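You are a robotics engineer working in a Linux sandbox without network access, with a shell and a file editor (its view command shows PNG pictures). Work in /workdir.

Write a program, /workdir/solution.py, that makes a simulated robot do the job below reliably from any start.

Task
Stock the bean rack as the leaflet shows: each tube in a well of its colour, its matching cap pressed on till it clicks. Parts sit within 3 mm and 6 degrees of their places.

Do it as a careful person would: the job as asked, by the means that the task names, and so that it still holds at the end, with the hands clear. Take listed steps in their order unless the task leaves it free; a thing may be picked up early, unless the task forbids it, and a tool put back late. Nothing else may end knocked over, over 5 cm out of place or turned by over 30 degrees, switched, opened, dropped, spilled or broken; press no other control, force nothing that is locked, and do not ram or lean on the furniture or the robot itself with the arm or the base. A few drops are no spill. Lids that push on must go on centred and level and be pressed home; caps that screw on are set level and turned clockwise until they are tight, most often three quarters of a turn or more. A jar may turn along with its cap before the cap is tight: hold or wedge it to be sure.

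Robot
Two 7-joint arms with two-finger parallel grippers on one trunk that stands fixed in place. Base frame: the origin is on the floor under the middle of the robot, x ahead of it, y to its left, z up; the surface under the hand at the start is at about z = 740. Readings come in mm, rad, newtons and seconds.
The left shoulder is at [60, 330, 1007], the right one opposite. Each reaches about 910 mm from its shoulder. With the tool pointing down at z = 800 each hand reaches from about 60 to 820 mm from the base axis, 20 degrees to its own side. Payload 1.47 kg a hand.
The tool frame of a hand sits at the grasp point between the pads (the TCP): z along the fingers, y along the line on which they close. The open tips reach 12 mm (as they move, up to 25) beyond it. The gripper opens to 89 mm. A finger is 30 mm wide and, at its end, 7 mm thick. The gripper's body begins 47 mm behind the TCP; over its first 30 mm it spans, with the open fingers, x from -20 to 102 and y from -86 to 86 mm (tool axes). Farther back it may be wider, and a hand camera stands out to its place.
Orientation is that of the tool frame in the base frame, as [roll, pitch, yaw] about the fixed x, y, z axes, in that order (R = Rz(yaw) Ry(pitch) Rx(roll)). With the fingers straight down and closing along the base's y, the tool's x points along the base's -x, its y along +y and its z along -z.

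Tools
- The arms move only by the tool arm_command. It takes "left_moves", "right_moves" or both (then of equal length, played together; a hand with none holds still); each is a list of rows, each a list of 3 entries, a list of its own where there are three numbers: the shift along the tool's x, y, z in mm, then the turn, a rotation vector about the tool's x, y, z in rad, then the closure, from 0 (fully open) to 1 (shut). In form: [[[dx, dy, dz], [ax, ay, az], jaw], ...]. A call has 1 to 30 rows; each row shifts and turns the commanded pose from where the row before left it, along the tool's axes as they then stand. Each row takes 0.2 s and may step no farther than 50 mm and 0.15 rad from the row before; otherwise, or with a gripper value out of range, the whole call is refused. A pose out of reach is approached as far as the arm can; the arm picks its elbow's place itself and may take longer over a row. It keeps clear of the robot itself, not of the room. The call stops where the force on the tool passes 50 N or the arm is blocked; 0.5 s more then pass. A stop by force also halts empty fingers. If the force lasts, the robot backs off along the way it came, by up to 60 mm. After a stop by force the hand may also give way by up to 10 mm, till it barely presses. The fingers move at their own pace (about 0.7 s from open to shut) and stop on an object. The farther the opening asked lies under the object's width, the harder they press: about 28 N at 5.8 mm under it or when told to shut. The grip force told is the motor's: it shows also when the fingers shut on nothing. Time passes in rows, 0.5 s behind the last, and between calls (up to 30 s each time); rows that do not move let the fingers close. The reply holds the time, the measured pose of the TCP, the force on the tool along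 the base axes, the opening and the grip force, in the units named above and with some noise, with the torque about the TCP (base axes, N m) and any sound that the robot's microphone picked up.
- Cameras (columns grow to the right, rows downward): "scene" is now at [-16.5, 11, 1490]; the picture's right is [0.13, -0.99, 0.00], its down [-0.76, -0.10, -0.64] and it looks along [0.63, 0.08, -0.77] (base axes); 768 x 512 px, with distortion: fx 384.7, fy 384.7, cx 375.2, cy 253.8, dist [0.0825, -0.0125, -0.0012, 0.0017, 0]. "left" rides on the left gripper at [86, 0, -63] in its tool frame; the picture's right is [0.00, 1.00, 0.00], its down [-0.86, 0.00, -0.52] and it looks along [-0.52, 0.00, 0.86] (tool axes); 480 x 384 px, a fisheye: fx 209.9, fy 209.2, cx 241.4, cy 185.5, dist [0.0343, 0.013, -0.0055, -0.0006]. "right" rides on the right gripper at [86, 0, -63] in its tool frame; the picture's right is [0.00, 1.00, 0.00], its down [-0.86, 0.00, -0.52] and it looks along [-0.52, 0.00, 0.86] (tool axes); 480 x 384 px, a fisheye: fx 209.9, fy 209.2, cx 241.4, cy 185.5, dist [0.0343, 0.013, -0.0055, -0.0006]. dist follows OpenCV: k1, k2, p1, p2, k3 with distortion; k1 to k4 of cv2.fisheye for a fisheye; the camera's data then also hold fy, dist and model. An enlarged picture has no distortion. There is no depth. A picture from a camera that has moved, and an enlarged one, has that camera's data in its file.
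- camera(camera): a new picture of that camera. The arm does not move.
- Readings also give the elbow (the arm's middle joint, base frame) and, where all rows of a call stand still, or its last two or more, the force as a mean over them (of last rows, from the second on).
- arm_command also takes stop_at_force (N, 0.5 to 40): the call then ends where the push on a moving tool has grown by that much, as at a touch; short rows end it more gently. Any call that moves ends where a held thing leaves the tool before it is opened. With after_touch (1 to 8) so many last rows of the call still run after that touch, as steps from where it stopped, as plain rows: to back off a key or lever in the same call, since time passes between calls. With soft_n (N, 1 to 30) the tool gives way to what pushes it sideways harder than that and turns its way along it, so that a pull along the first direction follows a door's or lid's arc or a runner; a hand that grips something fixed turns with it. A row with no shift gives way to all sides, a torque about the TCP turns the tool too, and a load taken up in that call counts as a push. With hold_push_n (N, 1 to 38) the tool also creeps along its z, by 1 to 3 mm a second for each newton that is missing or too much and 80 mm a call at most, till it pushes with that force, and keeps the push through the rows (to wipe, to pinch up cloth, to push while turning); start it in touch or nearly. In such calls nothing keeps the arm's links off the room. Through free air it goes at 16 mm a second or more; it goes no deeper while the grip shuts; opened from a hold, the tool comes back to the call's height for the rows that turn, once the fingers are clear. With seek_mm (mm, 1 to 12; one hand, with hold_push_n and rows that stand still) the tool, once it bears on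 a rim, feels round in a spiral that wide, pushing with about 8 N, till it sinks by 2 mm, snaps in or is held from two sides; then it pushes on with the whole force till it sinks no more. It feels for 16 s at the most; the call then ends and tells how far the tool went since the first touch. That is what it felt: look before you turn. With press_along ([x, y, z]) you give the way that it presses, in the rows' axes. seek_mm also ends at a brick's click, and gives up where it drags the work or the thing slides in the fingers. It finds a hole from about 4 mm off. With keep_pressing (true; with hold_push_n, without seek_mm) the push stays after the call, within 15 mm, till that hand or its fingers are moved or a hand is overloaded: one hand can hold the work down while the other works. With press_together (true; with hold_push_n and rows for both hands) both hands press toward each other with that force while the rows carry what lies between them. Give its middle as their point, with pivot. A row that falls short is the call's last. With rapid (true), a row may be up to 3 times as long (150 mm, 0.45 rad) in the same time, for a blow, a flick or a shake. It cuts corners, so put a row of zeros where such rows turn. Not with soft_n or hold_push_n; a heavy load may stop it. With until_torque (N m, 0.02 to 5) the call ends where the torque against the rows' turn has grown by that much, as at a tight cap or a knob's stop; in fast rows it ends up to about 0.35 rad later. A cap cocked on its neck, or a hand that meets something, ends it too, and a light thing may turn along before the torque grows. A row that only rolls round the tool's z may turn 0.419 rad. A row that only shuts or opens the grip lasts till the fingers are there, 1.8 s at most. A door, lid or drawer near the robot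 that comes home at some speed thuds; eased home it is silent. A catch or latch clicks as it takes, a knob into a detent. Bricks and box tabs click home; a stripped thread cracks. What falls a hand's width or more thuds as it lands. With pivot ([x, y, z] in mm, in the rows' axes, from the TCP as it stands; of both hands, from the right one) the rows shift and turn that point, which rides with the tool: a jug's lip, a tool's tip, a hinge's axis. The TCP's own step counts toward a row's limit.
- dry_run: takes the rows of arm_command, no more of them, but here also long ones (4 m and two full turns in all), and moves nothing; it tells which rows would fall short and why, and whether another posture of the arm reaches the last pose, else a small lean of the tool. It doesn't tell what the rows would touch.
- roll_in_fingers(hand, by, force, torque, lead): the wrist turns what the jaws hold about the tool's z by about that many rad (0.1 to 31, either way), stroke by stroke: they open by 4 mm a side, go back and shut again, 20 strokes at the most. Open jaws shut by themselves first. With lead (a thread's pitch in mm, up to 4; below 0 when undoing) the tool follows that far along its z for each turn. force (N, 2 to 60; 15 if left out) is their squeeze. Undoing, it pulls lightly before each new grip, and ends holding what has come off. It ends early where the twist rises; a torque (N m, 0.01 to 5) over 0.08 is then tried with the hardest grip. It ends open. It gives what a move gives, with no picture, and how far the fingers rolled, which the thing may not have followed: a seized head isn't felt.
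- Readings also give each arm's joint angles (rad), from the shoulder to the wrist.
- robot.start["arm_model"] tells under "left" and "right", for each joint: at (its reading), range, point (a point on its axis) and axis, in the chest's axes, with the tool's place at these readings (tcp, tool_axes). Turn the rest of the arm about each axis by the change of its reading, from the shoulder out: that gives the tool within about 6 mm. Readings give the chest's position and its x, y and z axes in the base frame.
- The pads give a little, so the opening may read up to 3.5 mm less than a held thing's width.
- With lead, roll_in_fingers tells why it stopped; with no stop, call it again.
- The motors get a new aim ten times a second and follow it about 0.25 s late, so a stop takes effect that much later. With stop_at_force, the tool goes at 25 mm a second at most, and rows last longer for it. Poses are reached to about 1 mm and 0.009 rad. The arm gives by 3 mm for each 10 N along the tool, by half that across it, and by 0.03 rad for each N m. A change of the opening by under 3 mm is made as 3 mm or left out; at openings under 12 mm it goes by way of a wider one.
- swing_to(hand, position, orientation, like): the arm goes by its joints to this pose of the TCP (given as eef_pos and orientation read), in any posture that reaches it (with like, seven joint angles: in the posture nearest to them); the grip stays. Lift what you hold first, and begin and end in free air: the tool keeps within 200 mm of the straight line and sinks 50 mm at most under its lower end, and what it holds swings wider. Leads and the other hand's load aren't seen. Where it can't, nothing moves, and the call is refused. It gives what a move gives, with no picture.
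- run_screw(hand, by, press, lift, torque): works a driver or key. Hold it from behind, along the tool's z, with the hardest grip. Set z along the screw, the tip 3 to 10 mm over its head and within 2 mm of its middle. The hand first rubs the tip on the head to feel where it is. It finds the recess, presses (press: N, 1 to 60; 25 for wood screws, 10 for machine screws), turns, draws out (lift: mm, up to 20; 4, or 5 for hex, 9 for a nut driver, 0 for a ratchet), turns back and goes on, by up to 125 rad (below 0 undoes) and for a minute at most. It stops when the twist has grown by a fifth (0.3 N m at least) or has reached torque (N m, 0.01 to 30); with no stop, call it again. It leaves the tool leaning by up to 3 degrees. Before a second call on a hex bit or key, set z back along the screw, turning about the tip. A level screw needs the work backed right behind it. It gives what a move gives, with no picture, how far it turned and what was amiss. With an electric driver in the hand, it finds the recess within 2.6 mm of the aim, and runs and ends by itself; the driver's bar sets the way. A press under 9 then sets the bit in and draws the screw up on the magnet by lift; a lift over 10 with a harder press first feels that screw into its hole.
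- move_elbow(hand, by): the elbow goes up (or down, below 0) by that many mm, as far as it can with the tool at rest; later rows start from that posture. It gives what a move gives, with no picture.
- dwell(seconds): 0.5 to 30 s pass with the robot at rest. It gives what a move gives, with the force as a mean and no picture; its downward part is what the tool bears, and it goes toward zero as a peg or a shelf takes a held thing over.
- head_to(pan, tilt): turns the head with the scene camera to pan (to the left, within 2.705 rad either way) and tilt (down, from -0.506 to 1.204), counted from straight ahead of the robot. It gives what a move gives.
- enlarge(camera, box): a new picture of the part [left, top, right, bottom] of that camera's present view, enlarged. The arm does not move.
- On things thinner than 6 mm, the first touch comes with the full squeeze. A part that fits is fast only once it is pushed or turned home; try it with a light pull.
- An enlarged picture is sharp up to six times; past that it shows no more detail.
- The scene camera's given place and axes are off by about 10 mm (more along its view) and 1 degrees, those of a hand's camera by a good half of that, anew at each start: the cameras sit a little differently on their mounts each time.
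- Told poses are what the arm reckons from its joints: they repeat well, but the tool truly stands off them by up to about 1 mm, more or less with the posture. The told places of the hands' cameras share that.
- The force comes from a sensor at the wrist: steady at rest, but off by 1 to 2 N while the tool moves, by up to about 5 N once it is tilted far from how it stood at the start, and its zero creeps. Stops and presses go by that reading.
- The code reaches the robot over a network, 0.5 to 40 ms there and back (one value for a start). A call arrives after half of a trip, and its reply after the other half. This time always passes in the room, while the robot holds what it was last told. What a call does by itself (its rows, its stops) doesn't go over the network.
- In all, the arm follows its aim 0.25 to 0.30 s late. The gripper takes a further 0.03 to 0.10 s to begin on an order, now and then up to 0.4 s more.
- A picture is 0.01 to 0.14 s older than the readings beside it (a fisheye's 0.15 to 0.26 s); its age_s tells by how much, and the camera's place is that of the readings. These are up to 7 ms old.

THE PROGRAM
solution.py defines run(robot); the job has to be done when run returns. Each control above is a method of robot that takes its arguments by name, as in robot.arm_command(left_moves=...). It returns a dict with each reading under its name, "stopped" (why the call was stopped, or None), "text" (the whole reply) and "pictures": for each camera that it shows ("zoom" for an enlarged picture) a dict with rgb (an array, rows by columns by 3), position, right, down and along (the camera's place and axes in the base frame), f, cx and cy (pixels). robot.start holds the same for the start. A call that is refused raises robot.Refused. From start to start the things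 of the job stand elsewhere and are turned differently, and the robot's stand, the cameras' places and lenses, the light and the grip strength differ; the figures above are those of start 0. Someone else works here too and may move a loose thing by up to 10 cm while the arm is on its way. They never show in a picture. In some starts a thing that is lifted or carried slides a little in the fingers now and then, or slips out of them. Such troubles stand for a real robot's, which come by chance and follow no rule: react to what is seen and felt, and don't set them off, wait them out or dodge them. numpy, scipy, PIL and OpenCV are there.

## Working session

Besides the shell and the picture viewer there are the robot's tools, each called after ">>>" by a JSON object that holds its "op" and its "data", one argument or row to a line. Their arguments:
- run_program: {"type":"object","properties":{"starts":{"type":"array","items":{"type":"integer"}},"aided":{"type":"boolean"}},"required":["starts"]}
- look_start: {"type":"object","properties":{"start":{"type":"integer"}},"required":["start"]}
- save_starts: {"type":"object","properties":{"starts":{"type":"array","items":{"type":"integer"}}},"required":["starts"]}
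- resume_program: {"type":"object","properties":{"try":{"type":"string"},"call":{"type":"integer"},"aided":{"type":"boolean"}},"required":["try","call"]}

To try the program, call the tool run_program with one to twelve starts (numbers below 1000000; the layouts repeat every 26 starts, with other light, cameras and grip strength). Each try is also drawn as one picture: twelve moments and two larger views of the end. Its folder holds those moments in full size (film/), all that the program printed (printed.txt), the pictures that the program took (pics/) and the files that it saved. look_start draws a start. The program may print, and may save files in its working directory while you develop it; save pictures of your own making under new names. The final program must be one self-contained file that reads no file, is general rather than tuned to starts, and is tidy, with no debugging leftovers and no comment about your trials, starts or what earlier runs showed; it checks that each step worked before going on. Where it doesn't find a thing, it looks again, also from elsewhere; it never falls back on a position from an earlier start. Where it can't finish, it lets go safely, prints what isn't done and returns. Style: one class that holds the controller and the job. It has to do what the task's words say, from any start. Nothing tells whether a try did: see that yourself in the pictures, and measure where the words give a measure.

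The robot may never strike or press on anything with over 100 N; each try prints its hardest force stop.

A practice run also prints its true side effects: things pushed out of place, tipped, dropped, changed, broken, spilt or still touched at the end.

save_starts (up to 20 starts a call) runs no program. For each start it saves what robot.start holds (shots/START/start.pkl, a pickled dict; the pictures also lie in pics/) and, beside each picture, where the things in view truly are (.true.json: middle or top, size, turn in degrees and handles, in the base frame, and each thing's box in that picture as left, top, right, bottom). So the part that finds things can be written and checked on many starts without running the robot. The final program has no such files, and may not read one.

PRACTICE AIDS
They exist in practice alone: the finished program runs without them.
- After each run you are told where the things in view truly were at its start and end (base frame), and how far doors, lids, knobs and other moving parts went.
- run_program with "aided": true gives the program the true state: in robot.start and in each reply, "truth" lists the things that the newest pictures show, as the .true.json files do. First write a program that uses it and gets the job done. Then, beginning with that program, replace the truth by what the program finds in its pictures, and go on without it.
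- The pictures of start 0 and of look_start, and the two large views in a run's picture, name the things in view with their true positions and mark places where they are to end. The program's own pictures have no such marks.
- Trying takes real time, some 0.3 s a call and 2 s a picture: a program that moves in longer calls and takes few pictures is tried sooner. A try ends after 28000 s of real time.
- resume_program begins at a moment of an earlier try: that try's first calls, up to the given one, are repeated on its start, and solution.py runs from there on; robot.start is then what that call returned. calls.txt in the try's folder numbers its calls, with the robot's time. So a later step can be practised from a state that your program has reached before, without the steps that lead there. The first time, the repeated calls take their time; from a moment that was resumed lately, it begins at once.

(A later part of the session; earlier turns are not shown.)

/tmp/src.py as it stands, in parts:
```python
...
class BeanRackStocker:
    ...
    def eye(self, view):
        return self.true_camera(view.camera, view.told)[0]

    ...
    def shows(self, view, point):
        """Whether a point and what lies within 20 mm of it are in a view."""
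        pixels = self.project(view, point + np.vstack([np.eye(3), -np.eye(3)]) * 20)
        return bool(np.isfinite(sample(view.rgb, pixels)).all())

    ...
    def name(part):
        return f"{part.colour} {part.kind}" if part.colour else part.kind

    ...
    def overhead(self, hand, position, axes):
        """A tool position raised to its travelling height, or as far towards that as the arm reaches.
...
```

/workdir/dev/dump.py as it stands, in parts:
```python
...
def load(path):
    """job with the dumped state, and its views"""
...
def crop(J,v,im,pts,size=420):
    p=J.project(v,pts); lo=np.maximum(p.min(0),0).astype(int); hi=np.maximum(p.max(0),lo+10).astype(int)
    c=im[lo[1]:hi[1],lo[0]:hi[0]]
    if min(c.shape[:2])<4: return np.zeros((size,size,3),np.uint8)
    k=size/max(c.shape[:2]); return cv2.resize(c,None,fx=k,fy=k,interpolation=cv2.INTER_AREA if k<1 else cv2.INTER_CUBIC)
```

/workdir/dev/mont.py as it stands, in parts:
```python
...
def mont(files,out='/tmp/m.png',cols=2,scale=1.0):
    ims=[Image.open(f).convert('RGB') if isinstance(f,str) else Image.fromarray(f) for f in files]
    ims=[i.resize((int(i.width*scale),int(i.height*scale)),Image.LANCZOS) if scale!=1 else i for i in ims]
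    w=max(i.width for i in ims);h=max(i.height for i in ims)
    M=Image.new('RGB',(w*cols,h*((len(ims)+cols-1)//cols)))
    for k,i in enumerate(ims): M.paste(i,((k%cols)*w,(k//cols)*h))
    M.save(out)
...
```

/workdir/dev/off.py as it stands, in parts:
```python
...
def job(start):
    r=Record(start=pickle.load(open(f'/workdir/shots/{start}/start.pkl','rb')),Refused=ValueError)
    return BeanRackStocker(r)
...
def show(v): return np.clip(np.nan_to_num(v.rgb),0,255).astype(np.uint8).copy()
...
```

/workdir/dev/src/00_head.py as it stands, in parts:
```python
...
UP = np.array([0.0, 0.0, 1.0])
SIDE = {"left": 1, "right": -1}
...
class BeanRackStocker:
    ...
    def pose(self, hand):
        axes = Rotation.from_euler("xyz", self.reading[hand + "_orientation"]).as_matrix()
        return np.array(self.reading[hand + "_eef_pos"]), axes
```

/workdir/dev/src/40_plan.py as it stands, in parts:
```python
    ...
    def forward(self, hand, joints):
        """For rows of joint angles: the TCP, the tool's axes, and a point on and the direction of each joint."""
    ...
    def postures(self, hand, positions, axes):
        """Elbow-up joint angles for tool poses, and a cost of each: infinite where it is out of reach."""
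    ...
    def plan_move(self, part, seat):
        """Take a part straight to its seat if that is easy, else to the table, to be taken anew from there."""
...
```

```bash
cd /workdir/dev && cat debug.py; cat res105.py; ls ../runs/040_start80 ../runs/040_start90; grep -n -i -E "setback|drop" ../runs/040_start80/out.txt | tail -20; cat t55.py
```

```text
# ======================================================================== development only
import sys, time, pickle, traceback, os, resource
np.set_printoptions(precision=2, suppress=True, linewidth=170)
TRUE_KIND = {'bean tube': 'tube', 'tube cap': 'cap', 'bean mister': 'mister', 'dosing funnel': 'funnel'}
Base = BeanRackStocker


class Dev(Base):
    n = 0
    truth = []
    recent = []

    def log(self, *a):
        print('%4d %6.1f' % (self.n, self.reading['t']), *a)

    def call(self, control, **arguments):
        r = Base.call(self, control, **arguments)
        self.n += 1
        if r.get('truth') and r.get('pictures'):
            self.truth = r['truth']
        extra = [l for l in r['text'].split('\n') if l.startswith('heard')]
        if extra or (r['stopped'] and 'as much as was asked' not in r['stopped']):
            self.log('   !', control, r['stopped'], extra)
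        return r

    def brief(self, p):
        s = '%s %s t%.1f' % (self.name(p), p.base.round(1), np.degrees(angle_between(p.axis, UP)))
        if hasattr(p, 'shares'):
            s += ' sh%s' % p.shares
        c = p.base + p.axis * SHAPES[p.kind].height / 2
        ts = [t for t in self.truth if TRUE_KIND.get(t['name']) == p.kind and np.linalg.norm(c - t['centre']) < 20]
        if ts:
            s += ' err%s tt%s' % ((c - ts[0]['centre']).round(1), ts[0]['tilt'])
        return s

    def look(self, *a, **k):
        v = Base.look(self, *a, **k)
        v.n = self.n
        self.recent = self.recent[-3:] + [Record(camera=v.camera, told=v.told, f=v.f, centre=v.centre, n=v.n, maps={},
                                                 rgb=np.nan_to_num(v.rgb * 0.7).clip(0, 255).astype(np.uint8))]
        return v

    def dump(self, tag, last=1):
        state = {k: getattr(self, k) for k in 'rack rack_home leaflet boards collars loose mount held stocked clicked gains jaw parked setbacks'.split()}
        state['reading'] = {k: v for k, v in self.reading.items() if k not in ('pictures', 'arm_model')}
        if tag in ('survey', 'fail'):
            state['bare_table'] = self.bare_table
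        views = [dict(v.__dict__, rgb=cv2.imencode('.png', v.rgb)[1]) for v in self.recent[len(self.recent) - last:]]
        pickle.dump((state, views), open('s%04d_%s.pkl' % (self.n, tag), 'wb'))

    def overview(self):
        v = Base.overview(self)
        self.dump('overview', 2)
        return v

    def rack_moves(self):
        for m in Base.rack_moves(self):
            self.log('rack move', m[0], np.degrees(m[1]), 'at', self.rack.origin, np.degrees(np.arctan2(self.rack.axes[1, 0], self.rack.axes[0, 0])).round(1))
            yield m

    def calibrate(self, views):
        Base.calibrate(self, views)
        self.log('calibrated', self.rack.origin, np.degrees(np.arctan2(self.rack.axes[1, 0], self.rack.axes[0, 0])).round(1),
                 {c: m * [1, 1, 1, 1e3, 1e3, 1e3] for c, m in self.mount.items()})

    def survey(self):
        Base.survey(self)
        self.log('survey', len(self.loose), '+', len(self.stocked), 'boards', len(self.boards), len(self.collars), 'cpu %.0f rss %d' % (time.process_time(), resource.getrusage(resource.RUSAGE_SELF).ru_maxrss / 1024))
        if not self.stocked:
            for p in self.loose:
                print('      ', self.brief(p))
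        self.dump('survey', 4)

    def stock(self, kind, well):
        self.log('=====', kind, well, 'try', self.setbacks, 'cpu %.0f rss %d' % (time.process_time(), resource.getrusage(resource.RUSAGE_SELF).ru_maxrss / 1024))
        try:
            Base.stock(self, kind, well)
        except Exception as e:
            self.log('FAIL', kind, well, e)
            if not isinstance(e, RuntimeError):
                traceback.print_exc(file=sys.stdout)
            self.dump('fail', 4)
            raise

    def inspect(self, hand, part):
        self.dump('preinspect', 0)
        p = Base.inspect(self, hand, part)
        self.dump('inspect', 2)
        self.log('inspect', hand, self.brief(p), 'moved', (p.base - part.base).round(1), len(self.loose))
        return p

    def take(self, plan):
        g = plan.grasp
        self.log('take', plan.hand, 'cost %.1f lean %.0f tilt %.0f lift %.0f' % (plan.cost, np.degrees(np.arctan2(g.axis[0], -g.axis[2])),
                 np.degrees(angle_between(plan.axes[:, 2], -UP)), plan.lift), 'base', g.base.round(1), '->', plan.goal.base.round(), plan.goal.axis)
        Base.take(self, plan)
        self.log('   held', self.held[plan.hand].base, 'w', self.reading[plan.hand + '_grip_width'])

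    def push(self, plan):
        self.log('push', plan.hand, self.brief(plan.part), 'cost %.1f' % plan.cost, plan.position, plan.shift)
        Base.push(self, plan)

    def measure(self, part, views, slack, reaches, slack_axes=np.eye(3)):
        p = Base.measure(self, part, views, slack, reaches, slack_axes)
        who = sys._getframe(1).f_code.co_name
        if who in ('sight', 'aim', 'seen_at', 'measure_held') and slack[0] < 5:
            R = self.pose(views[0].camera)[1] if views[0].camera in SIDE else np.eye(3)
            self.log('   ', who, self.brief(p), 'dtool', (p.base - part.base) @ R, 'dang %.1f' % np.degrees(angle_between(p.axis, part.axis)))
            if who in ('sight', 'seen_at'):
                self.dump(who, len(views))
        return p

    def measure_held(self, hand, view):
        self.dump('held')
        before = self.held_part(hand)
        slid = Base.measure_held(self, hand, view)
        if slid:
            self.dump('slid', 2)
            self.log('    SLID from', self.brief(before), 'to', self.brief(self.held_part(hand)))
        return slid

    def fit(self, *a, **k):
        self.last_fit = Base.fit(self, *a, **k)
        return self.last_fit

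    def follow_rack(self, view, *a):
        o, self.last_fit = self.rack.origin, None
        h = Base.follow_rack(self, view, *a)
        self.log('    rack', view.camera, (self.rack.origin - o)[:2], 'h %.2f' % h, self.last_fit and self.last_fit[2])
        return h

    def follow(self, hand, P, A):
        t = self.reading['t']
        z = self.placed(self.hull_points(self.held[hand]), P, A)[..., 2].min(axis=1) - TABLE_Z
        try:
            Base.follow(self, hand, P, A)
        finally:
            self.log('    follow', 'dt %.1f' % (self.reading['t'] - t), 'z %.0f %.0f %.0f %.0f' % (z[0], z.min(), z.max(), z[-1]), 'err', self.pose(hand)[0] - P[-1], 'at', self.pose(hand)[0], 'q3 %.2f' % self.reading[hand + '_joint angles'][2])

    def lead(self, hand, end):
        r = Base.lead(self, hand, end)
        if not r:
            self.log('    lead False')
        return r

    def feel_in(self, hand, seat, put):
        self.seat_now = seat
        return Base.feel_in(self, hand, seat, put)

    def glide(self, hand, shift, axes=None, step=45.0, **options):
        who = sys._getframe(1).f_code.co_name
        before = self.held[hand] and self.held_part(hand).base
        r = Base.glide(self, hand, shift, axes, step, **options)
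        if who == 'feel_in' and options:
            R = self.pose(hand)[1]
            d = self.held_part(hand).base - self.seat_now.base
            x = unit(R[:, 0] * [1, 1, 0])
            self.log('    tap', self.seat_now.kind, 'from', (before - self.seat_now.base)[:2], 'at', d, 'tool', np.array([d @ x, d @ np.cross(x, UP)]), bool(r),
                     self.reading[hand + '_ft_force'], self.reading[hand + '_ft_torque'])
        if who in ('press', 'set_down', 'draw_rack_near', 'push'):
            self.log('    ' + who, self.pose(hand)[0], self.reading[hand + '_ft_force'], bool(r))
        return r


def run(robot):
    sys.stdout = open('out.txt', 'w', buffering=1)
    job = Dev(robot)
    try:
        job.run()
    except Exception:
        traceback.print_exc(file=sys.stdout)
        job.dump('fail', 4)
    job.log('END cpu %.0f rss %d' % (time.process_time(), resource.getrusage(resource.RUSAGE_SELF).ru_maxrss / 1024))
def run(robot):
    sys.stdout = open('out.txt', 'w', buffering=1)
    first = pickle.load(open('/workdir/shots/105/start.pkl', 'rb'))
    for k in ('pictures', 'arm_model'):
        robot.start[k] = first[k]
    job = Dev(robot)
    state, _ = pickle.load(open('/workdir/runs/035_start105/s0099_survey.pkl', 'rb'))
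    del state['reading']
    job.__dict__.update(state)
    job.parked = {'right'}
    job.jaw = {'left': 1.0, 'right': 0.5}
    job.lenses["scene"] = job.call("camera", camera="scene")["pictures"]["scene"]
    for seat in SEATS[:10]:
        job.stocked[seat] = job.within(job.seat(*seat), job.rack.origin, job.rack.axes)
    job.clicked = {0, 1, 2, 3}
    keep = [(620, -217), (716, -221), (664, -41), (442, -110), (531, 433)]
    job.loose = [p for p in job.loose if np.linalg.norm(p.base[:2] - keep, axis=1).min() < 30]
    job.survey()
    job.persist(job.stock, 'tube', 7)
    job.log('END')
../runs/040_start80:
calls.txt
film
film.png
out.txt
printed.txt
s0074_overview.pkl
s0099_preinspect.pkl
s0099_survey.pkl
s0112_inspect.pkl
s0116_sight.pkl
s0120_sight.pkl
s0128_fail.pkl
s0138_overview.pkl
s0163_preinspect.pkl
s0163_survey.pkl
s0176_inspect.pkl
s0180_sight.pkl
s0184_sight.pkl
s0191_held.pkl
s0200_held.pkl
s0210_preinspect.pkl
s0210_seen_at.pkl
s0222_inspect.pkl
s0226_sight.pkl
s0231_sight.pkl
s0238_fail.pkl
s0249_overview.pkl
s0274_preinspect.pkl
s0274_survey.pkl
s0286_inspect.pkl
s0290_sight.pkl
s0294_sight.pkl
s0301_held.pkl
s0305_preinspect.pkl
s0317_inspect.pkl
s0321_sight.pkl
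s0325_sight.pkl
s0332_held.pkl
s0340_held.pkl
s0354_preinspect.pkl
s0354_seen_at.pkl
s0367_inspect.pkl
s0371_sight.pkl
s0375_sight.pkl
s0383_held.pkl
s0392_held.pkl
s0406_preinspect.pkl
s0406_seen_at.pkl
s0418_inspect.pkl
s0422_sight.pkl
s0426_sight.pkl
s0433_fail.pkl
s0443_overview.pkl
s0468_preinspect.pkl
s0468_survey.pkl
s0481_inspect.pkl
s0485_sight.pkl
s0489_sight.pkl
s0498_held.pkl
s0506_held.pkl
s0520_preinspect.pkl
s0520_seen_at.pkl
s0533_inspect.pkl
s0537_sight.pkl
s0541_sight.pkl
s0548_fail.pkl
s0558_overview.pkl
s0583_preinspect.pkl
s0583_survey.pkl
s0595_inspect.pkl
s0599_sight.pkl
s0603_sight.pkl
s0611_held.pkl
s0619_held.pkl
s0633_seen_at.pkl
s0637_seen_at.pkl
s0645_preinspect.pkl
s0657_inspect.pkl
s0661_sight.pkl
s0665_sight.pkl
s0672_fail.pkl
s0682_overview.pkl
s0707_preinspect.pkl
s0707_survey.pkl
s0719_inspect.pkl
s0723_sight.pkl
s0727_sight.pkl
s0735_held.pkl
s0743_held.pkl
s0757_seen_at.pkl
s0761_seen_at.pkl
s0774_preinspect.pkl
s0786_inspect.pkl
s0790_sight.pkl
s0795_sight.pkl
s0803_held.pkl
s0811_held.pkl
s0821_seen_at.pkl
s0825_seen_at.pkl
s0833_preinspect.pkl
s0845_inspect.pkl
s0849_sight.pkl
s0854_sight.pkl
s0861_fail.pkl
s0872_overview.pkl
s0897_preinspect.pkl
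s0897_survey.pkl
s0909_inspect.pkl
s0913_sight.pkl
s0919_sight.pkl
s0927_held.pkl
s0928_fail.pkl
s0939_overview.pkl
s0964_preinspect.pkl
s0964_survey.pkl
s0976_inspect.pkl
s0980_sight.pkl
s0984_sight.pkl
s0993_held.pkl
s0997_preinspect.pkl
s1009_inspect.pkl
s1013_sight.pkl
s1017_sight.pkl
s1025_held.pkl
s1033_held.pkl
s1043_seen_at.pkl
s1047_seen_at.pkl
s1055_preinspect.pkl
s1070_inspect.pkl
s1075_sight.pkl
s1081_sight.pkl
s1088_held.pkl
s1092_preinspect.pkl
s1105_inspect.pkl
s1109_sight.pkl
s1113_sight.pkl
s1120_held.pkl
s1129_held.pkl
s1143_preinspect.pkl
s1143_seen_at.pkl
s1155_inspect.pkl
s1159_sight.pkl
s1163_sight.pkl
s1170_held.pkl
s1174_preinspect.pkl
s1186_inspect.pkl
s1190_sight.pkl
s1194_sight.pkl
s1201_held.pkl
s1205_preinspect.pkl
s1217_inspect.pkl
s1221_sight.pkl
s1225_sight.pkl
s1233_held.pkl
s1241_held.pkl
s1255_preinspect.pkl
s1255_seen_at.pkl
s1268_inspect.pkl
s1272_sight.pkl
s1276_sight.pkl
s1283_held.pkl
s1287_preinspect.pkl
s1300_inspect.pkl
s1304_sight.pkl
s1307_sight.pkl
s1315_fail.pkl
s1326_overview.pkl
s1351_preinspect.pkl
s1351_survey.pkl
s1363_inspect.pkl
s1367_fail.pkl
s1377_overview.pkl
s1402_preinspect.pkl
s1402_survey.pkl
s1414_inspect.pkl
s1418_fail.pkl
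s1428_overview.pkl
s1453_preinspect.pkl
s1453_survey.pkl
s1465_inspect.pkl
s1469_fail.pkl
s1469_preinspect.pkl
s1481_inspect.pkl
s1485_sight.pkl
s1489_sight.pkl
s1496_fail.pkl
s1507_overview.pkl
s1532_preinspect.pkl
s1532_survey.pkl
s1545_inspect.pkl
s1549_sight.pkl
s1553_sight.pkl
s1561_held.pkl
s1565_preinspect.pkl
s1577_inspect.pkl
s1581_sight.pkl
s1586_sight.pkl
s1589_fail.pkl
s1600_overview.pkl
s1625_preinspect.pkl
s1625_survey.pkl
s1637_inspect.pkl
s1641_sight.pkl
s1646_sight.pkl
s1653_held.pkl
s1657_preinspect.pkl
s1669_inspect.pkl
s1673_sight.pkl
s1679_sight.pkl
s1687_held.pkl
s1691_preinspect.pkl
s1704_inspect.pkl
s1708_sight.pkl
s1712_sight.pkl
s1719_held.pkl
s1727_held.pkl
s1737_seen_at.pkl
s1741_seen_at.pkl
s1750_preinspect.pkl
s1763_inspect.pkl
s1767_sight.pkl
s1771_sight.pkl
s1778_fail.pkl
s1789_overview.pkl
s1814_preinspect.pkl
s1814_survey.pkl
s1826_inspect.pkl
s1830_sight.pkl
s1834_sight.pkl
s1841_held.pkl
s1845_preinspect.pkl
s1858_inspect.pkl
s1862_sight.pkl
s1866_sight.pkl
s1873_held.pkl
s1882_held.pkl
s1896_seen_at.pkl
s1900_seen_at.pkl
s1907_preinspect.pkl
s1919_inspect.pkl
s1923_sight.pkl
s1927_sight.pkl
s1934_fail.pkl
s1945_overview.pkl
s1970_preinspect.pkl
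s1970_survey.pkl
s1983_inspect.pkl
s1987_sight.pkl
s1991_sight.pkl
s1998_held.pkl
s2006_held.pkl
s2017_preinspect.pkl
s2017_seen_at.pkl
s2030_inspect.pkl
s2034_sight.pkl
s2037_sight.pkl
s2044_held.pkl
s2052_held.pkl
s2066_seen_at.pkl
solution.py

../runs/040_start90:
calls.txt
film
film.png
out.txt
printed.txt
s0074_overview.pkl
s0099_preinspect.pkl
s0099_survey.pkl
s0112_inspect.pkl
s0116_sight.pkl
s0120_sight.pkl
s0127_fail.pkl
s0138_overview.pkl
s0163_preinspect.pkl
s0163_survey.pkl
s0176_inspect.pkl
s0180_sight.pkl
s0184_sight.pkl
s0191_held.pkl
s0199_held.pkl
s0213_preinspect.pkl
s0213_seen_at.pkl
s0225_inspect.pkl
s0229_sight.pkl
s0233_sight.pkl
s0240_fail.pkl
s0251_overview.pkl
s0276_preinspect.pkl
s0276_survey.pkl
s0288_inspect.pkl
s0292_sight.pkl
s0297_sight.pkl
s0304_held.pkl
s0308_preinspect.pkl
s0320_inspect.pkl
s0324_sight.pkl
s0329_sight.pkl
s0337_held.pkl
s0345_held.pkl
s0360_preinspect.pkl
s0360_seen_at.pkl
s0373_inspect.pkl
s0377_sight.pkl
s0381_sight.pkl
s0389_held.pkl
s0393_preinspect.pkl
s0405_inspect.pkl
s0409_sight.pkl
s0415_sight.pkl
s0422_fail.pkl
s0433_overview.pkl
s0458_preinspect.pkl
s0458_survey.pkl
s0471_inspect.pkl
s0475_sight.pkl
s0480_sight.pkl
s0483_fail.pkl
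s0494_overview.pkl
s0519_preinspect.pkl
s0519_survey.pkl
s0532_inspect.pkl
s0536_sight.pkl
s0540_sight.pkl
s0547_held.pkl
s0551_preinspect.pkl
s0564_inspect.pkl
s0568_sight.pkl
s0572_sight.pkl
s0579_held.pkl
s0587_held.pkl
s0603_preinspect.pkl
s0603_seen_at.pkl
s0616_inspect.pkl
s0620_sight.pkl
s0625_sight.pkl
s0632_held.pkl
s0641_held.pkl
s0655_preinspect.pkl
s0655_seen_at.pkl
s0668_inspect.pkl
s0672_sight.pkl
s0677_sight.pkl
s0685_held.pkl
s0689_preinspect.pkl
s0701_inspect.pkl
s0705_sight.pkl
s0710_sight.pkl
s0718_held.pkl
s0726_held.pkl
s0740_seen_at.pkl
s0745_seen_at.pkl
s0759_preinspect.pkl
s0771_inspect.pkl
s0775_sight.pkl
s0780_sight.pkl
s0787_held.pkl
s0795_held.pkl
s0809_seen_at.pkl
s0813_seen_at.pkl
s0823_preinspect.pkl
s0835_inspect.pkl
s0839_sight.pkl
s0843_sight.pkl
s0850_held.pkl
s0858_held.pkl
s0872_seen_at.pkl
s0876_seen_at.pkl
s0888_preinspect.pkl
s0900_inspect.pkl
s0904_sight.pkl
s0908_sight.pkl
s0915_fail.pkl
s0926_overview.pkl
s0951_preinspect.pkl
s0951_survey.pkl
s0963_inspect.pkl
s0967_sight.pkl
s0971_sight.pkl
s0978_held.pkl
s0986_held.pkl
s1000_seen_at.pkl
s1004_seen_at.pkl
s1012_preinspect.pkl
s1025_inspect.pkl
s1029_sight.pkl
s1034_sight.pkl
s1041_held.pkl
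s1051_held.pkl
s1065_preinspect.pkl
s1065_seen_at.pkl
s1077_inspect.pkl
s1081_sight.pkl
s1085_sight.pkl
s1092_fail.pkl
s1103_overview.pkl
s1128_preinspect.pkl
s1128_survey.pkl
s1141_inspect.pkl
s1145_sight.pkl
s1150_sight.pkl
s1157_held.pkl
s1161_preinspect.pkl
s1173_inspect.pkl
s1177_sight.pkl
s1183_sight.pkl
s1190_held.pkl
s1198_held.pkl
s1210_preinspect.pkl
s1210_seen_at.pkl
s1222_inspect.pkl
s1226_sight.pkl
s1230_sight.pkl
s1238_held.pkl
s1242_preinspect.pkl
s1254_inspect.pkl
s1259_sight.pkl
s1263_sight.pkl
s1271_fail.pkl
s1282_overview.pkl
s1307_preinspect.pkl
s1307_survey.pkl
s1319_inspect.pkl
s1323_sight.pkl
s1327_sight.pkl
s1334_held.pkl
s1338_preinspect.pkl
s1351_inspect.pkl
s1355_sight.pkl
s1360_sight.pkl
s1367_held.pkl
s1375_held.pkl
s1389_preinspect.pkl
s1389_seen_at.pkl
s1402_inspect.pkl
s1406_sight.pkl
s1410_sight.pkl
s1418_held.pkl
s1422_preinspect.pkl
s1435_inspect.pkl
s1439_sight.pkl
s1444_sight.pkl
s1451_fail.pkl
s1462_overview.pkl
s1487_preinspect.pkl
s1487_survey.pkl
s1499_inspect.pkl
s1503_sight.pkl
s1507_sight.pkl
s1514_held.pkl
s1524_held.pkl
s1540_seen_at.pkl
s1544_seen_at.pkl
s1554_preinspect.pkl
s1567_inspect.pkl
s1571_sight.pkl
s1577_sight.pkl
s1584_fail.pkl
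s1595_overview.pkl
s1620_preinspect.pkl
s1620_survey.pkl
s1633_inspect.pkl
s1637_sight.pkl
s1641_sight.pkl
s1648_held.pkl
s1652_preinspect.pkl
s1664_inspect.pkl
s1668_sight.pkl
s1672_sight.pkl
s1679_held.pkl
s1687_held.pkl
s1701_seen_at.pkl
s1705_seen_at.pkl
s1715_preinspect.pkl
s1728_inspect.pkl
s1732_sight.pkl
s1737_sight.pkl
s1744_held.pkl
s1752_held.pkl
s1766_seen_at.pkl
s1770_seen_at.pkl
s1779_preinspect.pkl
s1792_inspect.pkl
s1796_sight.pkl
s1801_sight.pkl
s1808_held.pkl
s1812_preinspect.pkl
s1824_inspect.pkl
s1828_sight.pkl
s1832_sight.pkl
s1839_held.pkl
s1850_held.pkl
s1864_preinspect.pkl
s1864_seen_at.pkl
s1877_inspect.pkl
s1881_sight.pkl
s1885_sight.pkl
s1893_fail.pkl
s1903_overview.pkl
s1978_fail.pkl
s1978_survey.pkl
s1988_overview.pkl
s2057_overview.pkl
s2133_fail.pkl
s2133_survey.pkl
solution.py
376:1315 1646.0 FAIL tube 7 dropped on purpose
377:Setback: dropped on purpose
384:Setback: no free way for the arm
391:Setback: no free way for the arm
398:Setback: no free way for the arm
399:1469 1870.1 RESULT tube 7 False setbacks 3
407:1496 1906.1 DROP green cap [ 407.69 -128.53  813.3 ] at rack [ 82.47 180.13  73.3 ]
408:1496 1906.1 FAIL cap 5 dropped on purpose
409:Setback: dropped on purpose
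427:Setback: the green cap slipped out of the fingers
470:1750 2240.8 RESULT cap 5 True setbacks 2
478:1778 2275.1 DROP red cap [426.26 -93.09 845.59] at rack [ 77.18 139.78 105.59]
479:1778 2275.1 FAIL cap 6 dropped on purpose
480:Setback: dropped on purpose
513:1907 2443.5 RESULT cap 6 True setbacks 1
521:1934 2488.1 DROP mister [389.64  46.7  825.87] at rack [157.82  20.87  85.87]
522:1934 2488.1 FAIL mister 4 dropped on purpose
523:Setback: dropped on purpose
542:2017 2598.3 RESULT mister 4 True setbacks 1
558:2066 2667.0 RESULT funnel 8 True setbacks 0
from dump import *
for d in sorted(glob.glob('/workdir/runs/0[13][2-7]_*')):
    fs=files(os.path.basename(d),'survey')
    if not fs: continue
    try: J,V=load(fs[0])
    except Exception as e: continue
    print(os.path.basename(d),[(J.name(p),round(float(J.rack_distance(J.hull_points(p)).min()))) for p in J.loose if J.rack_distance(J.hull_points(p)).min()<30])
```

```bash
cd /workdir/runs; tail -80 040_start80/out.txt | cut -c1-260
```

```text
Setback: dropped on purpose
1787 2280.8     rack scene [0.36 0.21] h 0.04 [0.96]
1814 2302.0 survey 5 + 11 boards 2 9 cpu 956 rss 416
1814 2302.0 ===== cap 6 try 1 cpu 956 rss 416
1826 2339.9 inspect right red cap [427.5 -98.8 758. ] t90.0 sh[0.73 0.75] err[ 0.7 -0.   0. ] tt90 moved [0.5 0.5 0. ] 5
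1826 2339.9 take right cost 8.2 lean 55 tilt 35 lift 95 base [-17.    0.   27.7] -> [340. -70. 740.] [0. 0. 1.]
1830 2348.2     sight red cap [427. -99. 758.] t90.0 sh[0.73] err[ 0.2 -0.3 -0. ] tt90 dtool [-0.28  0.33  0.26] dang 0.0
1834 2354.8     sight red cap [426.5 -99.2 758.2] t90.0 sh[0.81] err[-0.3 -0.5  0.2] tt90 dtool [-0.55  0.39  0.06] dang 0.0
1837 2359.1    held [-16.64  -0.    27.98] w 35.9
1839 2366.1     follow dt 5.3 z 114 71 139 71 err [-0.39  0.29 -0.76] at [349.  -79.1 840. ] q3 0.36
1841 2367.1     measure_held red cap [340.8 -69.7 810.9] t0.1 sh[0.93] err[0.8 0.3 0.4] tt0 dtool [ 0.39  0.29 -0.77] dang 0.0
1843 2372.9     set_down [348.1 -79.6 769.5] [1.3, -0.9, -1.0] True
1858 2390.3 inspect left red cap [339.8 -70.3 740. ] t0.0 sh[0.97 0.96] err[ 0.8 -0.3  0.5] tt0 moved [-0.2 -0.3  0. ] 5
1858 2390.3 take left cost 1.6 lean 0 tilt 0 lift 39 base [ 0.   0.  26.9] -> [554.  41. 836.] [0. 0. 1.]
1862 2398.0     sight red cap [339.7 -69.9 740. ] t0.0 sh[0.83] err[0.7 0.1 0.5] tt0 dtool [ 0.05 -0.37  0.  ] dang 0.0
1866 2400.9     sight red cap [339.5 -69.9 740. ] t0.0 sh[0.9] err[0.5 0.1 0.5] tt0 dtool [-0.25 -0.05  0.02] dang 0.0
1869 2405.8    held [-0.04  0.   26.72] w 35.9
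1871 2411.4     follow dt 4.4 z 41 41 168 168 err [ 0.13 -0.03 -0.32] at [554.   40.9 934.7] q3 -0.02
1873 2412.4     measure_held red cap [553.5  41.1 907.5] t0.2 sh[0.74] err[0.4 1.1 0. ] tt0 dtool [-0.65 -0.38  0.35] dang 0.1
1875 2413.5     rack left [0.06 0.11] h -0.29 [0.96]
1882 2417.4     measure_held red cap [553.7  40.8 872.2] t0.2 sh[0.82] err[ 0.7  0.7 -0.3] tt0 dtool [-0.27  0.12  0.35] dang 0.1
1882 2417.4     rack left [-0.11 -0.27] h -0.60 [0.77]
1882 2417.4     aim red tube [553.6  41.  749.4] t0.0 sh[0.95] err[ 0.6  0.  -0.6] tt0 dtool [-0.17 -0.27 -0.01] dang 0.0
1888 2426.1     tap cap from [-0.42 -0.56] at [-0.58 -0.26  5.56] tool [-0.58  0.26] False [-0.3, 1.1, -0.4] [-0.16, -0.04, 0.0]
1889 2427.6     tap cap from [-0.58 -0.26] at [-0.12 -0.36 -0.34] tool [-0.12  0.36] False [-0.7, 1.2, 1.6] [-0.13, -0.02, 0.01]
1896 2431.0     rack left [0.56 0.34] h -0.01 [0.74]
1896 2431.0     seen_at red cap [554.2  41.1 836.3] t0.0 sh[0.96] err[ 1.2  1.1 -0.2] tt0 dtool [-0.1   0.04  0.15] dang 0.0
1900 2435.6     seen_at red cap [554.1  40.4 836.5] t0.0 sh[0.97] err[1.1 0.4 0. ] tt0 dtool [ 0.36  0.64 -0.04] dang 0.0
1903 2440.1     press [554.6  39.8 877.9] [-1.1, 1.5, 4.3] False
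1904 2440.8     press [555.1  39.8 877.8] [-1.9, 1.7, 9.3] False
1905 2441.5    ! arm_command None ['heard: snap']
1905 2441.5     press [554.2  40.4 876.5] [-1.5, 1.6, 11.1] False
1906 2442.5     press [554.3  40.2 876.6] [-0.2, 1.0, 0.4] False
1907 2443.5 RESULT cap 6 True setbacks 1
1907 2443.5 ===== mister 4 try 0 cpu 974 rss 416
1919 2455.9 inspect left mister [510.9 435.3 755. ] t90.0 sh[0.9  0.76] err[0.7 1.3 0. ] tt90 moved [ 0.7 -0.4 -0. ] 4
1919 2455.9 take left cost 6.1 lean -45 tilt 45 lift 39 base [20.7  0.  43.3] -> [340. -70. 740.] [0. 0. 1.]
1923 2469.6     sight mister [508.9 435.9 755. ] t90.0 sh[0.91] err[-1.2  1.8  0. ] tt90 dtool [-0.34  1.97 -0.37] dang 0.1
1927 2472.6     sight mister [509.6 435.2 755. ] t90.0 sh[0.89] err[-0.4  1.2  0. ] tt90 dtool [ 0.43 -0.74  0.44] dang 0.0
1930 2477.1    held [20.3   0.   43.29] w 29.2
1932 2484.3     follow dt 6.1 z 47 47 79 79 err [ 0.61  0.65 -0.92] at [379.5  69.6 866.6] q3 0.33
1934 2488.1 DROP mister [389.64  46.7  825.87] at rack [157.82  20.87  85.87]
1934 2488.1 FAIL mister 4 dropped on purpose
Setback: dropped on purpose
1943 2492.6     rack scene [-0.41 -0.2 ] h -0.04 [0.99]
1945 2494.6 ONRACK bean mister [166.48  15.11  46.  ] tilt 0 [383.  55. 786.]
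1970 2512.0 survey 4 + 12 boards 2 9 cpu 1027 rss 416
1970 2512.0 ===== mister 4 try 1 cpu 1027 rss 416
1983 2551.3 inspect left mister [383.3  55.8 740. ] t0.0 sh[0.84 0.38] err[0.3 0.8 0. ] tt0 moved [0.7 0.8 0. ] 4
1983 2551.3 take left cost 1.3 lean 0 tilt 0 lift 73 base [ 5.   0.  89.1] -> [656.   5. 750.] [0. 0. 1.]
1987 2561.4     sight mister [383.7  55.9 740. ] t0.0 sh[0.77] err[ 0.7  0.9 -0. ] tt0 dtool [ 0.23 -0.36  0.  ] dang 0.0
1991 2566.2     sight mister [383.7  55.9 740. ] t0.0 sh[0.86] err[ 0.7  0.9 -0. ] tt0 dtool [-0.04 -0.   -0.  ] dang 0.0
1994 2571.1    held [ 5.53  0.   88.99] w 19.6
1996 2577.2     follow dt 5.0 z 83 78 150 150 err [ 1.03 -0.17  1.5 ] at [652.1   4.8 980.8] q3 -0.13
1998 2578.2     measure_held mister [658.    5.3 892.6] t0.5 sh[0.88] err[0.6 1.2 0.6] tt0 dtool [ 0.38 -0.22 -0.86] dang 0.2
2000 2579.2     rack left [-0.29 -0.19] h -0.36 [0.99]
2006 2585.4     measure_held mister [655.8   5.6 786.5] t0.6 sh[0.86] err[0.3 0.6 0.5] tt0 dtool [ 0.05 -0.14 -0.28] dang 0.2
2006 2585.4     rack left [-0.57 -0.12] h -0.27 [0.81]
2009 2591.7     tap mister from [-0.24 -0.05] at [ 0.26  0.05 11.43] tool [ 0.26 -0.05] False [0.1, 1.0, -0.6] [-0.12, -0.02, 0.01]
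2010 2594.4     tap mister from [0.26 0.05] at [ 0.36 -0.15  1.13] tool [0.36 0.15] True [-0.3, 1.1, 0.0] [-0.12, -0.05, 0.01]
2017 2598.3     rack left [ 0.49 -0.14] h -0.29 [0.8]
2017 2598.3     seen_at mister [655.2   5.2 749.9] t0.1 sh[0.81] err[ 0.1  1.2 -0.1] tt0 dtool [-0.83  0.03  0.07] dang 0.1
2017 2598.3 RESULT mister 4 True setbacks 1
2017 2598.3 ===== funnel 8 try 0 cpu 1040 rss 416
2030 2615.1 inspect right funnel [ 442.7 -258.   740. ] t0.0 sh[0.82 0.8 ] err[0.7 0.  0. ] tt0 moved [0.1 0.7 0. ] 3
2030 2615.1 take right cost 0.6 lean 0 tilt 0 lift 39 base [-5.   0.  55.7] -> [452.  75. 750.] [0. 0. 1.]
2034 2631.2     sight funnel [ 442.4 -258.6  740. ] t0.0 sh[1.] err[ 0.4 -0.6  0. ] tt0 dtool [-0.42  0.53 -0.03] dang 0.0
2037 2633.2     sight funnel [ 442.1 -258.5  740.2] t0.0 sh[0.84] err[ 0.2 -0.5  0.2] tt0 dtool [-0.24 -0.15 -0.21] dang 0.0
2040 2638.2    held [-5.82 -0.   55.77] w 48.8
2042 2644.2     follow dt 5.0 z 41 41 137 137 err [ 0.18 -0.8  -0.06] at [454.8  79.6 933. ] q3 0.38
2044 2645.2     measure_held funnel [452.   74.3 877.1] t0.1 sh[0.78] err[ 1.  -0.8  0.1] tt0 dtool [ 0.11  0.6  -0.32] dang 0.1
2046 2646.3     rack right [0.53 0.51] h -0.16 [0.98]
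2052 2651.7     measure_held funnel [452.8  76.1 786.5] t0.1 sh[0.8] err[0.8 0.1 0.5] tt0 dtool [-0.03 -0.06 -0.12] dang 0.1
2052 2651.7     rack right [-0.12 -0.65] h -0.09 [0.79]
2058 2660.0     tap funnel from [-0.68 -0.16] at [-0.48  0.14 12.05] tool [-0.12 -0.49] False [0.3, -1.0, -1.1] [0.16, 0.09, -0.06]
2059 2662.8     tap funnel from [-0.48  0.14] at [-0.28  0.04  0.75] tool [-0.11 -0.26] True [0.2, -0.5, -0.8] [0.13, 0.05, -0.08]
2066 2667.0     rack right [0.01 0.07] h -0.61 [0.84]
2066 2667.0     seen_at funnel [452.5  76.1 750.5] t0.0 sh[0.93] err[0.5 0.1 0.5] tt0 dtool [ 0.19 -0.18 -0.49] dang 0.0
2066 2667.0 RESULT funnel 8 True setbacks 0
2067 2670.3 END
```

```bash
cd /workdir/runs; sed -n 360,400p 040_start80/out.txt | cut -c1-260; sed -n 1360,1372p 040_start80/calls.txt | cut -c1-400;  sed -n 1412,1421p 040_start80/calls.txt | cut -c1-400; sed -n 1464,1471p 040_start80/calls.txt | cut -c1-400
```

```text
1268 1571.7 inspect left blue tube [734.9 302.8 755.3] t90.0 sh[0.85 0.94] err[ 0.9 -0.6  0.3] tt90 moved [ 1.5 -2.3  0. ] 6
1268 1571.7 take left cost 1.8 lean 90 tilt 5 lift 39 base [-28.    0.   15.3] -> [369.  50. 755.] [-1.  0.  0.]
1272 1580.7     sight blue tube [735.  303.9 755.3] t90.0 sh[0.92] err[1.  0.5 0.3] tt90 dtool [ 0.12 -1.11 -0.05] dang 0.0
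1276 1583.7     sight blue tube [735.1 303.9 755.2] t90.0 sh[0.88] err[1.1 0.4 0.2] tt90 dtool [ 0.07 -0.    0.05] dang 0.1
1279 1588.0    held [-28.15  -0.    15.16] w 29.6
1281 1595.4     follow dt 6.4 z 47 40 65 40 err [-0.79 -0.49 -1.36] at [340.   48.2 808.7] q3 0.64
1283 1596.4     measure_held blue tube [368.8  49.8 793.6] t90.3 sh[0.89] err[-0.2 -0.3  0.4] tt90 dtool [-0.57 -0.56  0.13] dang 0.1
1285 1600.9     set_down [340.7  49.3 770.4] [-0.5, 0.6, 0.5] True
1300 1620.7 inspect right blue tube [370.5  45.8 755.3] t90.0 sh[0.91 0.94] err[0.5 0.5 0.3] tt90 moved [ 1.5 -4.2  0. ] 6
1300 1620.7 take right cost 6.1 lean -45 tilt 45 lift 39 base [49.5  0.  72.1] -> [320.  50. 740.] [0. 0. 1.]
1304 1631.6     sight blue tube [369.9  45.2 755.3] t90.0 sh[0.99] err[-0.1 -0.2  0.3] tt90 dtool [-0.45  0.59 -0.41] dang 0.2
1307 1633.9     sight blue tube [369.9  45.2 755.2] t90.0 sh[0.97] err[-0.1 -0.3  0.2] tt90 dtool [-0.05 -0.05  0.02] dang 0.1
1311 1639.3    held [50.09 -0.   71.96] w 29.6
1313 1642.6     follow dt 1.9 z 67 67 87 82 err [ 0.29  0.06 -0.36] at [328.3  83.7 885.5] q3 0.07
1314 1643.5    ! arm_command None ['heard: thud']
1315 1646.0 DROP blue tube [387.05  41.84 835.67] at rack [158.26  25.09  95.67]
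1315 1646.0 FAIL tube 7 dropped on purpose
Setback: dropped on purpose
1324 1651.0     rack scene [0.22 0.49] h 0.03 [0.96]
1351 1670.6 survey 6 + 10 boards 2 9 cpu 656 rss 416
1351 1670.6 ===== tube 7 try 1 cpu 656 rss 416
1363 1709.4 inspect right blue tube [333.9  75.  755.3] t90.0 sh[0.91 0.91] err[1.  0.3 0.3] tt90 moved [1.1 1.  0. ] 6
1363 1709.4 take right cost 8.0 lean -45 tilt 45 lift 39 base [49.5  0.  72.1] -> [ 370. -170.  740.] [0. 0. 1.]
1367 1721.8 FAIL tube 7 no free way for the arm
Setback: no free way for the arm
1375 1726.2     rack scene [ 0.02 -0.01] h 0.00 [0.98]
1402 1747.2 survey 6 + 10 boards 2 9 cpu 704 rss 416
1402 1747.2 ===== tube 7 try 2 cpu 704 rss 416
1414 1786.3 inspect right blue tube [333.9  74.8 755.3] t90.0 sh[0.91 0.91] err[1.  0.1 0.3] tt90 moved [1.3 1.1 0. ] 6
1414 1786.3 take right cost 8.1 lean -45 tilt 45 lift 39 base [49.5  0.  72.1] -> [ 370. -170.  740.] [0. 0. 1.]
1418 1797.0 FAIL tube 7 no free way for the arm
Setback: no free way for the arm
1426 1801.5     rack scene [-0.01 -0.  ] h 0.00 [0.98]
1453 1820.7 survey 6 + 10 boards 2 9 cpu 763 rss 416
1453 1820.7 ===== tube 7 try 3 cpu 763 rss 416
1465 1859.6 inspect right blue tube [334.1  74.8 755.3] t90.0 sh[0.91 0.93] err[1.1 0.  0.3] tt90 moved [1.7 1.7 0. ] 6
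1465 1859.6 take right cost 8.4 lean -45 tilt 45 lift 39 base [49.5  0.  72.1] -> [ 370. -170.  740.] [0. 0. 1.]
1469 1870.1 FAIL tube 7 no free way for the arm
Setback: no free way for the arm
1469 1870.1 RESULT tube 7 False setbacks 3
1469 1870.1 ===== cap 5 try 0 cpu 773 rss 416
1360 1709.4 s enlarge
1361 1709.4 s enlarge
1362 1709.4 s enlarge
1363 1709.5 s enlarge
1364 1717.6 s swing_to
1365 1719.4 s swing_to
1366 1720.7 s swing_to
1367 1721.8 s swing_to
1368 1725.2 s swing_to
1369 1726.2 s dwell
1370 1726.2 s enlarge
1371 1726.3 s enlarge
1372 1726.3 s enlarge
1412 1786.4 s enlarge
1413 1786.4 s enlarge
1414 1786.4 s enlarge
1415 1792.7 s swing_to
1416 1794.5 s swing_to
1417 1795.8 s swing_to
1418 1797.0 s swing_to
1419 1800.4 s swing_to
1420 1801.5 s dwell
1421 1801.5 s enlarge
1464 1859.6 s enlarge
1465 1859.7 s enlarge
1466 1866.1 s swing_to
1467 1867.8 s swing_to
1468 1869.0 s swing_to
1469 1870.1 s swing_to
1470 1875.1 s swing_to
1471 1876.1 s dwell
```

```bash
cd /workdir/dev; cat > t56.py <<'E'
from dump import *
for f in ['s1363_inspect','s1414_inspect','s1465_inspect','s1300_inspect']:
    J,V=load(f'/workdir/runs/040_start80/{f}.pkl')
    p=[p for p in J.loose if J.name(p)=='blue tube'][0]
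    seat=J.seat('tube',7)
    pl=J.plan_move(p,seat)
    pos=J.overhead(pl.hand,pl.position+UP*pl.lift,pl.axes)
    q,c=J.postures(pl.hand,pos[None],pl.axes[None])
    print(f,p.base,p.axis,pl.hand,pl.cost,pos,'wrist',pos-250*pl.axes[:,2],q,c)
    print(J.forward(pl.hand,q)[2][0])
E
python3 t56.py
```

```text
s1363_inspect [333.94  74.96 755.3 ] [-0.86  0.52 -0.  ] right 8.05534514912881 [260.36 119.4  903.66] wrist [ 109.04  210.78 1080.44] [[ 1.46  0.38  0.    1.85 -0.71  1.38  2.31]] [2.75]
[[  59.9  -330.   1007.1 ]
 [  59.9  -330.   1007.1 ]
 [  71.89 -223.05 1279.62]
 [  77.4  -174.53 1260.31]
 [ 113.13  142.93 1114.56]
 [ 113.13  142.93 1114.56]
 [ 169.72  174.17 1009.61]]
s1414_inspect [333.93  74.76 755.3 ] [-0.86  0.52 -0.  ] right 8.305198505841197 [260.38 119.26 903.66] wrist [ 109.13  210.77 1080.44] [[ 1.46  0.38  0.    1.85 -0.71  1.38  2.31]] [2.75]
[[  59.9  -330.   1007.1 ]
 [  59.9  -330.   1007.1 ]
 [  71.91 -223.06 1279.62]
 [  77.42 -174.54 1260.32]
 [ 113.2   142.92 1114.57]
 [ 113.2   142.92 1114.57]
 [ 169.78  174.1  1009.61]]
s1465_inspect [334.11  74.84 755.3 ] [-0.86  0.51 -0.  ] right 8.492416007517717 [272.4  111.85 903.66] wrist [ 120.78  202.75 1080.44] [[ 1.43  0.36  0.    1.88 -0.73  1.35  2.3 ]] [2.53]
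[[  59.9  -330.   1007.1 ]
 [  59.9  -330.   1007.1 ]
 [  73.91 -228.88 1281.74]
 [  80.72 -180.14 1263.42]
 [ 124.48  134.67 1114.15]
 [ 124.48  134.67 1114.15]
 [ 181.58  166.33 1009.61]]
s1300_inspect [370.5   45.77 755.3 ] [-1. -0. -0.] right 6.062752269061637 [284.54  45.38 903.35] wrist [ 107.77   44.57 1080.13] [[ 1.32 -0.08  0.    2.47 -1.09  0.88  2.11]] [0.5]
[[  59.9  -330.   1007.1 ]
 [  59.9  -330.   1007.1 ]
 [  54.17 -352.51 1299.17]
 [  67.01 -301.77 1303.32]
 [ 138.02  -20.39 1105.61]
 [ 138.02  -20.39 1105.61]
 [ 178.64   44.92 1009.3 ]]
```

```bash
cd /workdir/dev; cat > t57.py <<'E'
from dump import *
J=job(0); out=[]
for f in sorted(glob.glob('/workdir/runs/0[34]*/s*_held.pkl')+glob.glob('/workdir/runs/0[34]*/s*_sight.pkl')):
    st,vs=pickle.load(open(f,'rb')); J.reading=st['reading']; h=vs[-1]['camera']
    if h not in SIDE: continue
    p,a=J.pose(h)
    q,c=J.postures(h,p[None],a[None]); P=J.forward(h,q)[2][0]
    Pt=J.forward(h,np.array([J.reading[h+'_joint angles']]))[2][0]
    cl=lambda P:np.linalg.norm(np.linspace(P[3],P[4],20)[:,:2],axis=1).min()
    out.append((round(cl(P)),round(cl(Pt)),f[14:],h,P[4].round()))
out.sort(key=lambda o:o[0]); print(len(out))
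for o in out[:25]: print(o)
E
python3 t57.py; cd ../runs; tail -22 040_start90/out.txt | cut -c1-240
```

```text
2584
(97, 97, '040_start78/s1494_sight.pkl', 'right', array([  94.,  -21., 1114.]))
(104, 103, '039_start111/s1797_sight.pkl', 'right', array([ 103.,   -7., 1121.]))
(104, 105, '040_start80/s0290_sight.pkl', 'right', array([ 113.,   63., 1100.]))
(108, 108, '040_start78/s1499_sight.pkl', 'right', array([ 108.,   -7., 1013.]))
(110, 110, '040_start80/s1641_sight.pkl', 'right', array([ 106.,  -30., 1084.]))
(111, 112, '040_start80/s0294_sight.pkl', 'right', array([ 124.,   72., 1009.]))
(115, 115, '039_start111/s1801_sight.pkl', 'right', array([ 116.,   -1., 1017.]))
(115, 115, '040_start80/s1646_sight.pkl', 'right', array([115., -10., 986.]))
(133, 134, '039_start110/s1810_held.pkl', 'left', array([ 138.,   -7., 1014.]))
(135, 135, '040_start80/s1190_sight.pkl', 'right', array([ 136.,  -14., 1106.]))
(139, 138, '040_start80/s1304_sight.pkl', 'right', array([ 139.,  -19., 1106.]))
(142, 142, '039_start110/s1679_held.pkl', 'left', array([ 145.,    5., 1024.]))
(144, 145, '040_start80/s1194_sight.pkl', 'right', array([ 150.,    3., 1009.]))
(147, 147, '040_start78/s1419_sight.pkl', 'right', array([ 138.,  -51., 1105.]))
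(148, 148, '040_start80/s1307_sight.pkl', 'right', array([ 152.,   -4., 1011.]))
(149, 149, '040_start80/s1549_sight.pkl', 'left', array([ 171.,  -55., 1079.]))
(151, 151, '033_start91/s0945_sight.pkl', 'left', array([ 151.,   22., 1105.]))
(151, 149, '040_start80/s1553_sight.pkl', 'left', array([179., -70., 981.]))
(154, 154, '040_start78/s1423_sight.pkl', 'right', array([ 151.,  -31., 1011.]))
(159, 160, '033_start91/s0949_sight.pkl', 'left', array([ 166.,    5., 1010.]))
(162, 162, '033_start91/s0887_sight.pkl', 'left', array([ 164.,   23., 1105.]))
(163, 163, '033_start91/s0292_sight.pkl', 'left', array([ 164.,   24., 1104.]))
(166, 166, '033_start91/s0776_sight.pkl', 'left', array([ 166.,   28., 1105.]))
(170, 171, '033_start91/s0296_sight.pkl', 'left', array([ 179.,    6., 1009.]))
(170, 170, '033_start91/s0892_sight.pkl', 'left', array([ 178.,    8., 1012.]))
1881 2399.2     sight funnel [ 632.1 -269.1  750.2] t0.0 sh[1.] err[ 0.1 -0.1  0.2] tt0 dtool [-0.21  0.6  -0.21] dang 0.0
1885 2402.3     sight funnel [ 632.3 -269.2  750.3] t0.0 sh[0.93] err[ 0.3 -0.2  0.3] tt0 dtool [ 0.2   0.13 -0.1 ] dang 0.0
1889 2408.0    held [-7.34 -0.   60.35] w 49.0
1891 2413.2     follow dt 4.0 z 47 47 126 126 err [0.55 0.26 0.48] at [504.5 -23.6 927. ] q3 0.18
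1892 2414.2    ! arm_command None ['heard: thud']
1893 2416.7 DROP funnel [506.5  -24.77 866.25] at rack [173.5  -33.16 126.25]
1893 2416.7 FAIL funnel 8 dropped on purpose
Setback: dropped on purpose
1901 2421.0     rack scene [1.63 1.65] h 0.13 [0.94]
1978 2522.4 survey 0 + 15 boards 2 9 cpu 802 rss 410
1978 2522.4 ===== funnel 8 try 1 cpu 803 rss 410
1978 2522.4 FAIL funnel 8 no funnel in view
Setback: no funnel in view
1986 2528.2     rack scene [0.2  0.09] h -0.01 [0.95]
Setback: no free way for the arm
2055 2620.6     rack scene [ 0.02 -0.03] h -0.02 [0.95]
2133 2722.3 survey 0 + 15 boards 2 9 cpu 892 rss 410
2133 2722.3 ===== funnel 8 try 3 cpu 892 rss 410
2133 2722.3 FAIL funnel 8 no funnel in view
Setback: no funnel in view
2133 2722.3 RESULT funnel 8 False setbacks 3
2134 2725.4 END
```

```bash
cd /workdir/dev; cat > t58.py <<'E'
from dump import *
ims=[]
for f in ['s1903_overview','s1978_survey','s2133_survey']:
    J,V=load(f'/workdir/runs/040_start90/{f}.pkl')
    c=np.array([509,64,763.])
    for v in V:
        print(f,v.camera,v.n,J.eye(v),J.shows(v,c))
        ims.append(crop(J,v,show(v),c+np.vstack([np.eye(3),-np.eye(3)])*110,380))
print(J.rack.origin,J.rack.axes[:,0])
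mont(ims,4)
E
python3 t58.py; cat mont.py; cat src/20_scene.py | head -5; sed -n 2040,2050p ../runs/040_start90/calls.txt
```

```text
s1903_overview scene 1901 [ -20.72   -3.51 1502.09] True
s1903_overview scene 1903 [ -20.72   -3.51 1502.09] True
s1978_survey right 1960 [ 124.26 -130.65 1004.63] False
s1978_survey right 1966 [ 283.14 -367.37  999.98] False
s1978_survey right 1972 [ 431.49 -488.99  998.38] False
s1978_survey right 1978 [ 240.58 -643.25 1016.15] False
s2133_survey right 2114 [ 136.34 -169.97 1020.51] False
s2133_survey right 2120 [ 331.39 -346.32  996.08] False
s2133_survey left 2127 [351.19 121.31 985.63] False
s2133_survey left 2133 [297.07 274.45 993.63] False
[684.61 -11.36 740.  ] [-0.97 -0.25  0.  ]
import sys
from PIL import Image
def mont(files,out='/tmp/m.png',cols=2,scale=1.0):
    ims=[Image.open(f).convert('RGB') if isinstance(f,str) else Image.fromarray(f) for f in files]
    ims=[i.resize((int(i.width*scale),int(i.height*scale)),Image.LANCZOS) if scale!=1 else i for i in ims]
    w=max(i.width for i in ims);h=max(i.height for i in ims)
    M=Image.new('RGB',(w*cols,h*((len(ims)+cols-1)//cols)))
    for k,i in enumerate(ims): M.paste(i,((k%cols)*w,(k//cols)*h))
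    M.save(out)
if __name__=='__main__':
    mont(sys.argv[3:],cols=int(sys.argv[1]),scale=float(sys.argv[2]))
    # ------------------------------------------------------------------ the rack, the leaflet and the table

    def on_rack(self, points):
        return self.rack.origin + np.asarray(points) @ self.rack.axes.T

2040 2610.9 s swing_to
2041 2612.0 s dwell
2042 2612.0 s enlarge
2043 2612.1 s enlarge
2044 2612.1 s enlarge
2045 2612.2 s enlarge
2046 2615.3 s swing_to
2047 2617.3 s swing_to
2048 2619.5 s swing_to
2049 2620.6 s dwell
2050 2620.6 s enlargeTraceback (most recent call last):
    format = EXTENSION[ext]
             ~~~~~~~~~^^^^^
KeyError: ''

The above exception was the direct cause of the following exception:

Traceback (most recent call last):
  File "/workdir/dev/t58.py", line 10, in <module>
    mont(ims,4)
    ~~~~^^^^^^^
  File "/workdir/dev/mont.py", line 9, in mont
    M.save(out)
    ~~~~~~^^^^^
ValueError: unknown file extension: 
```

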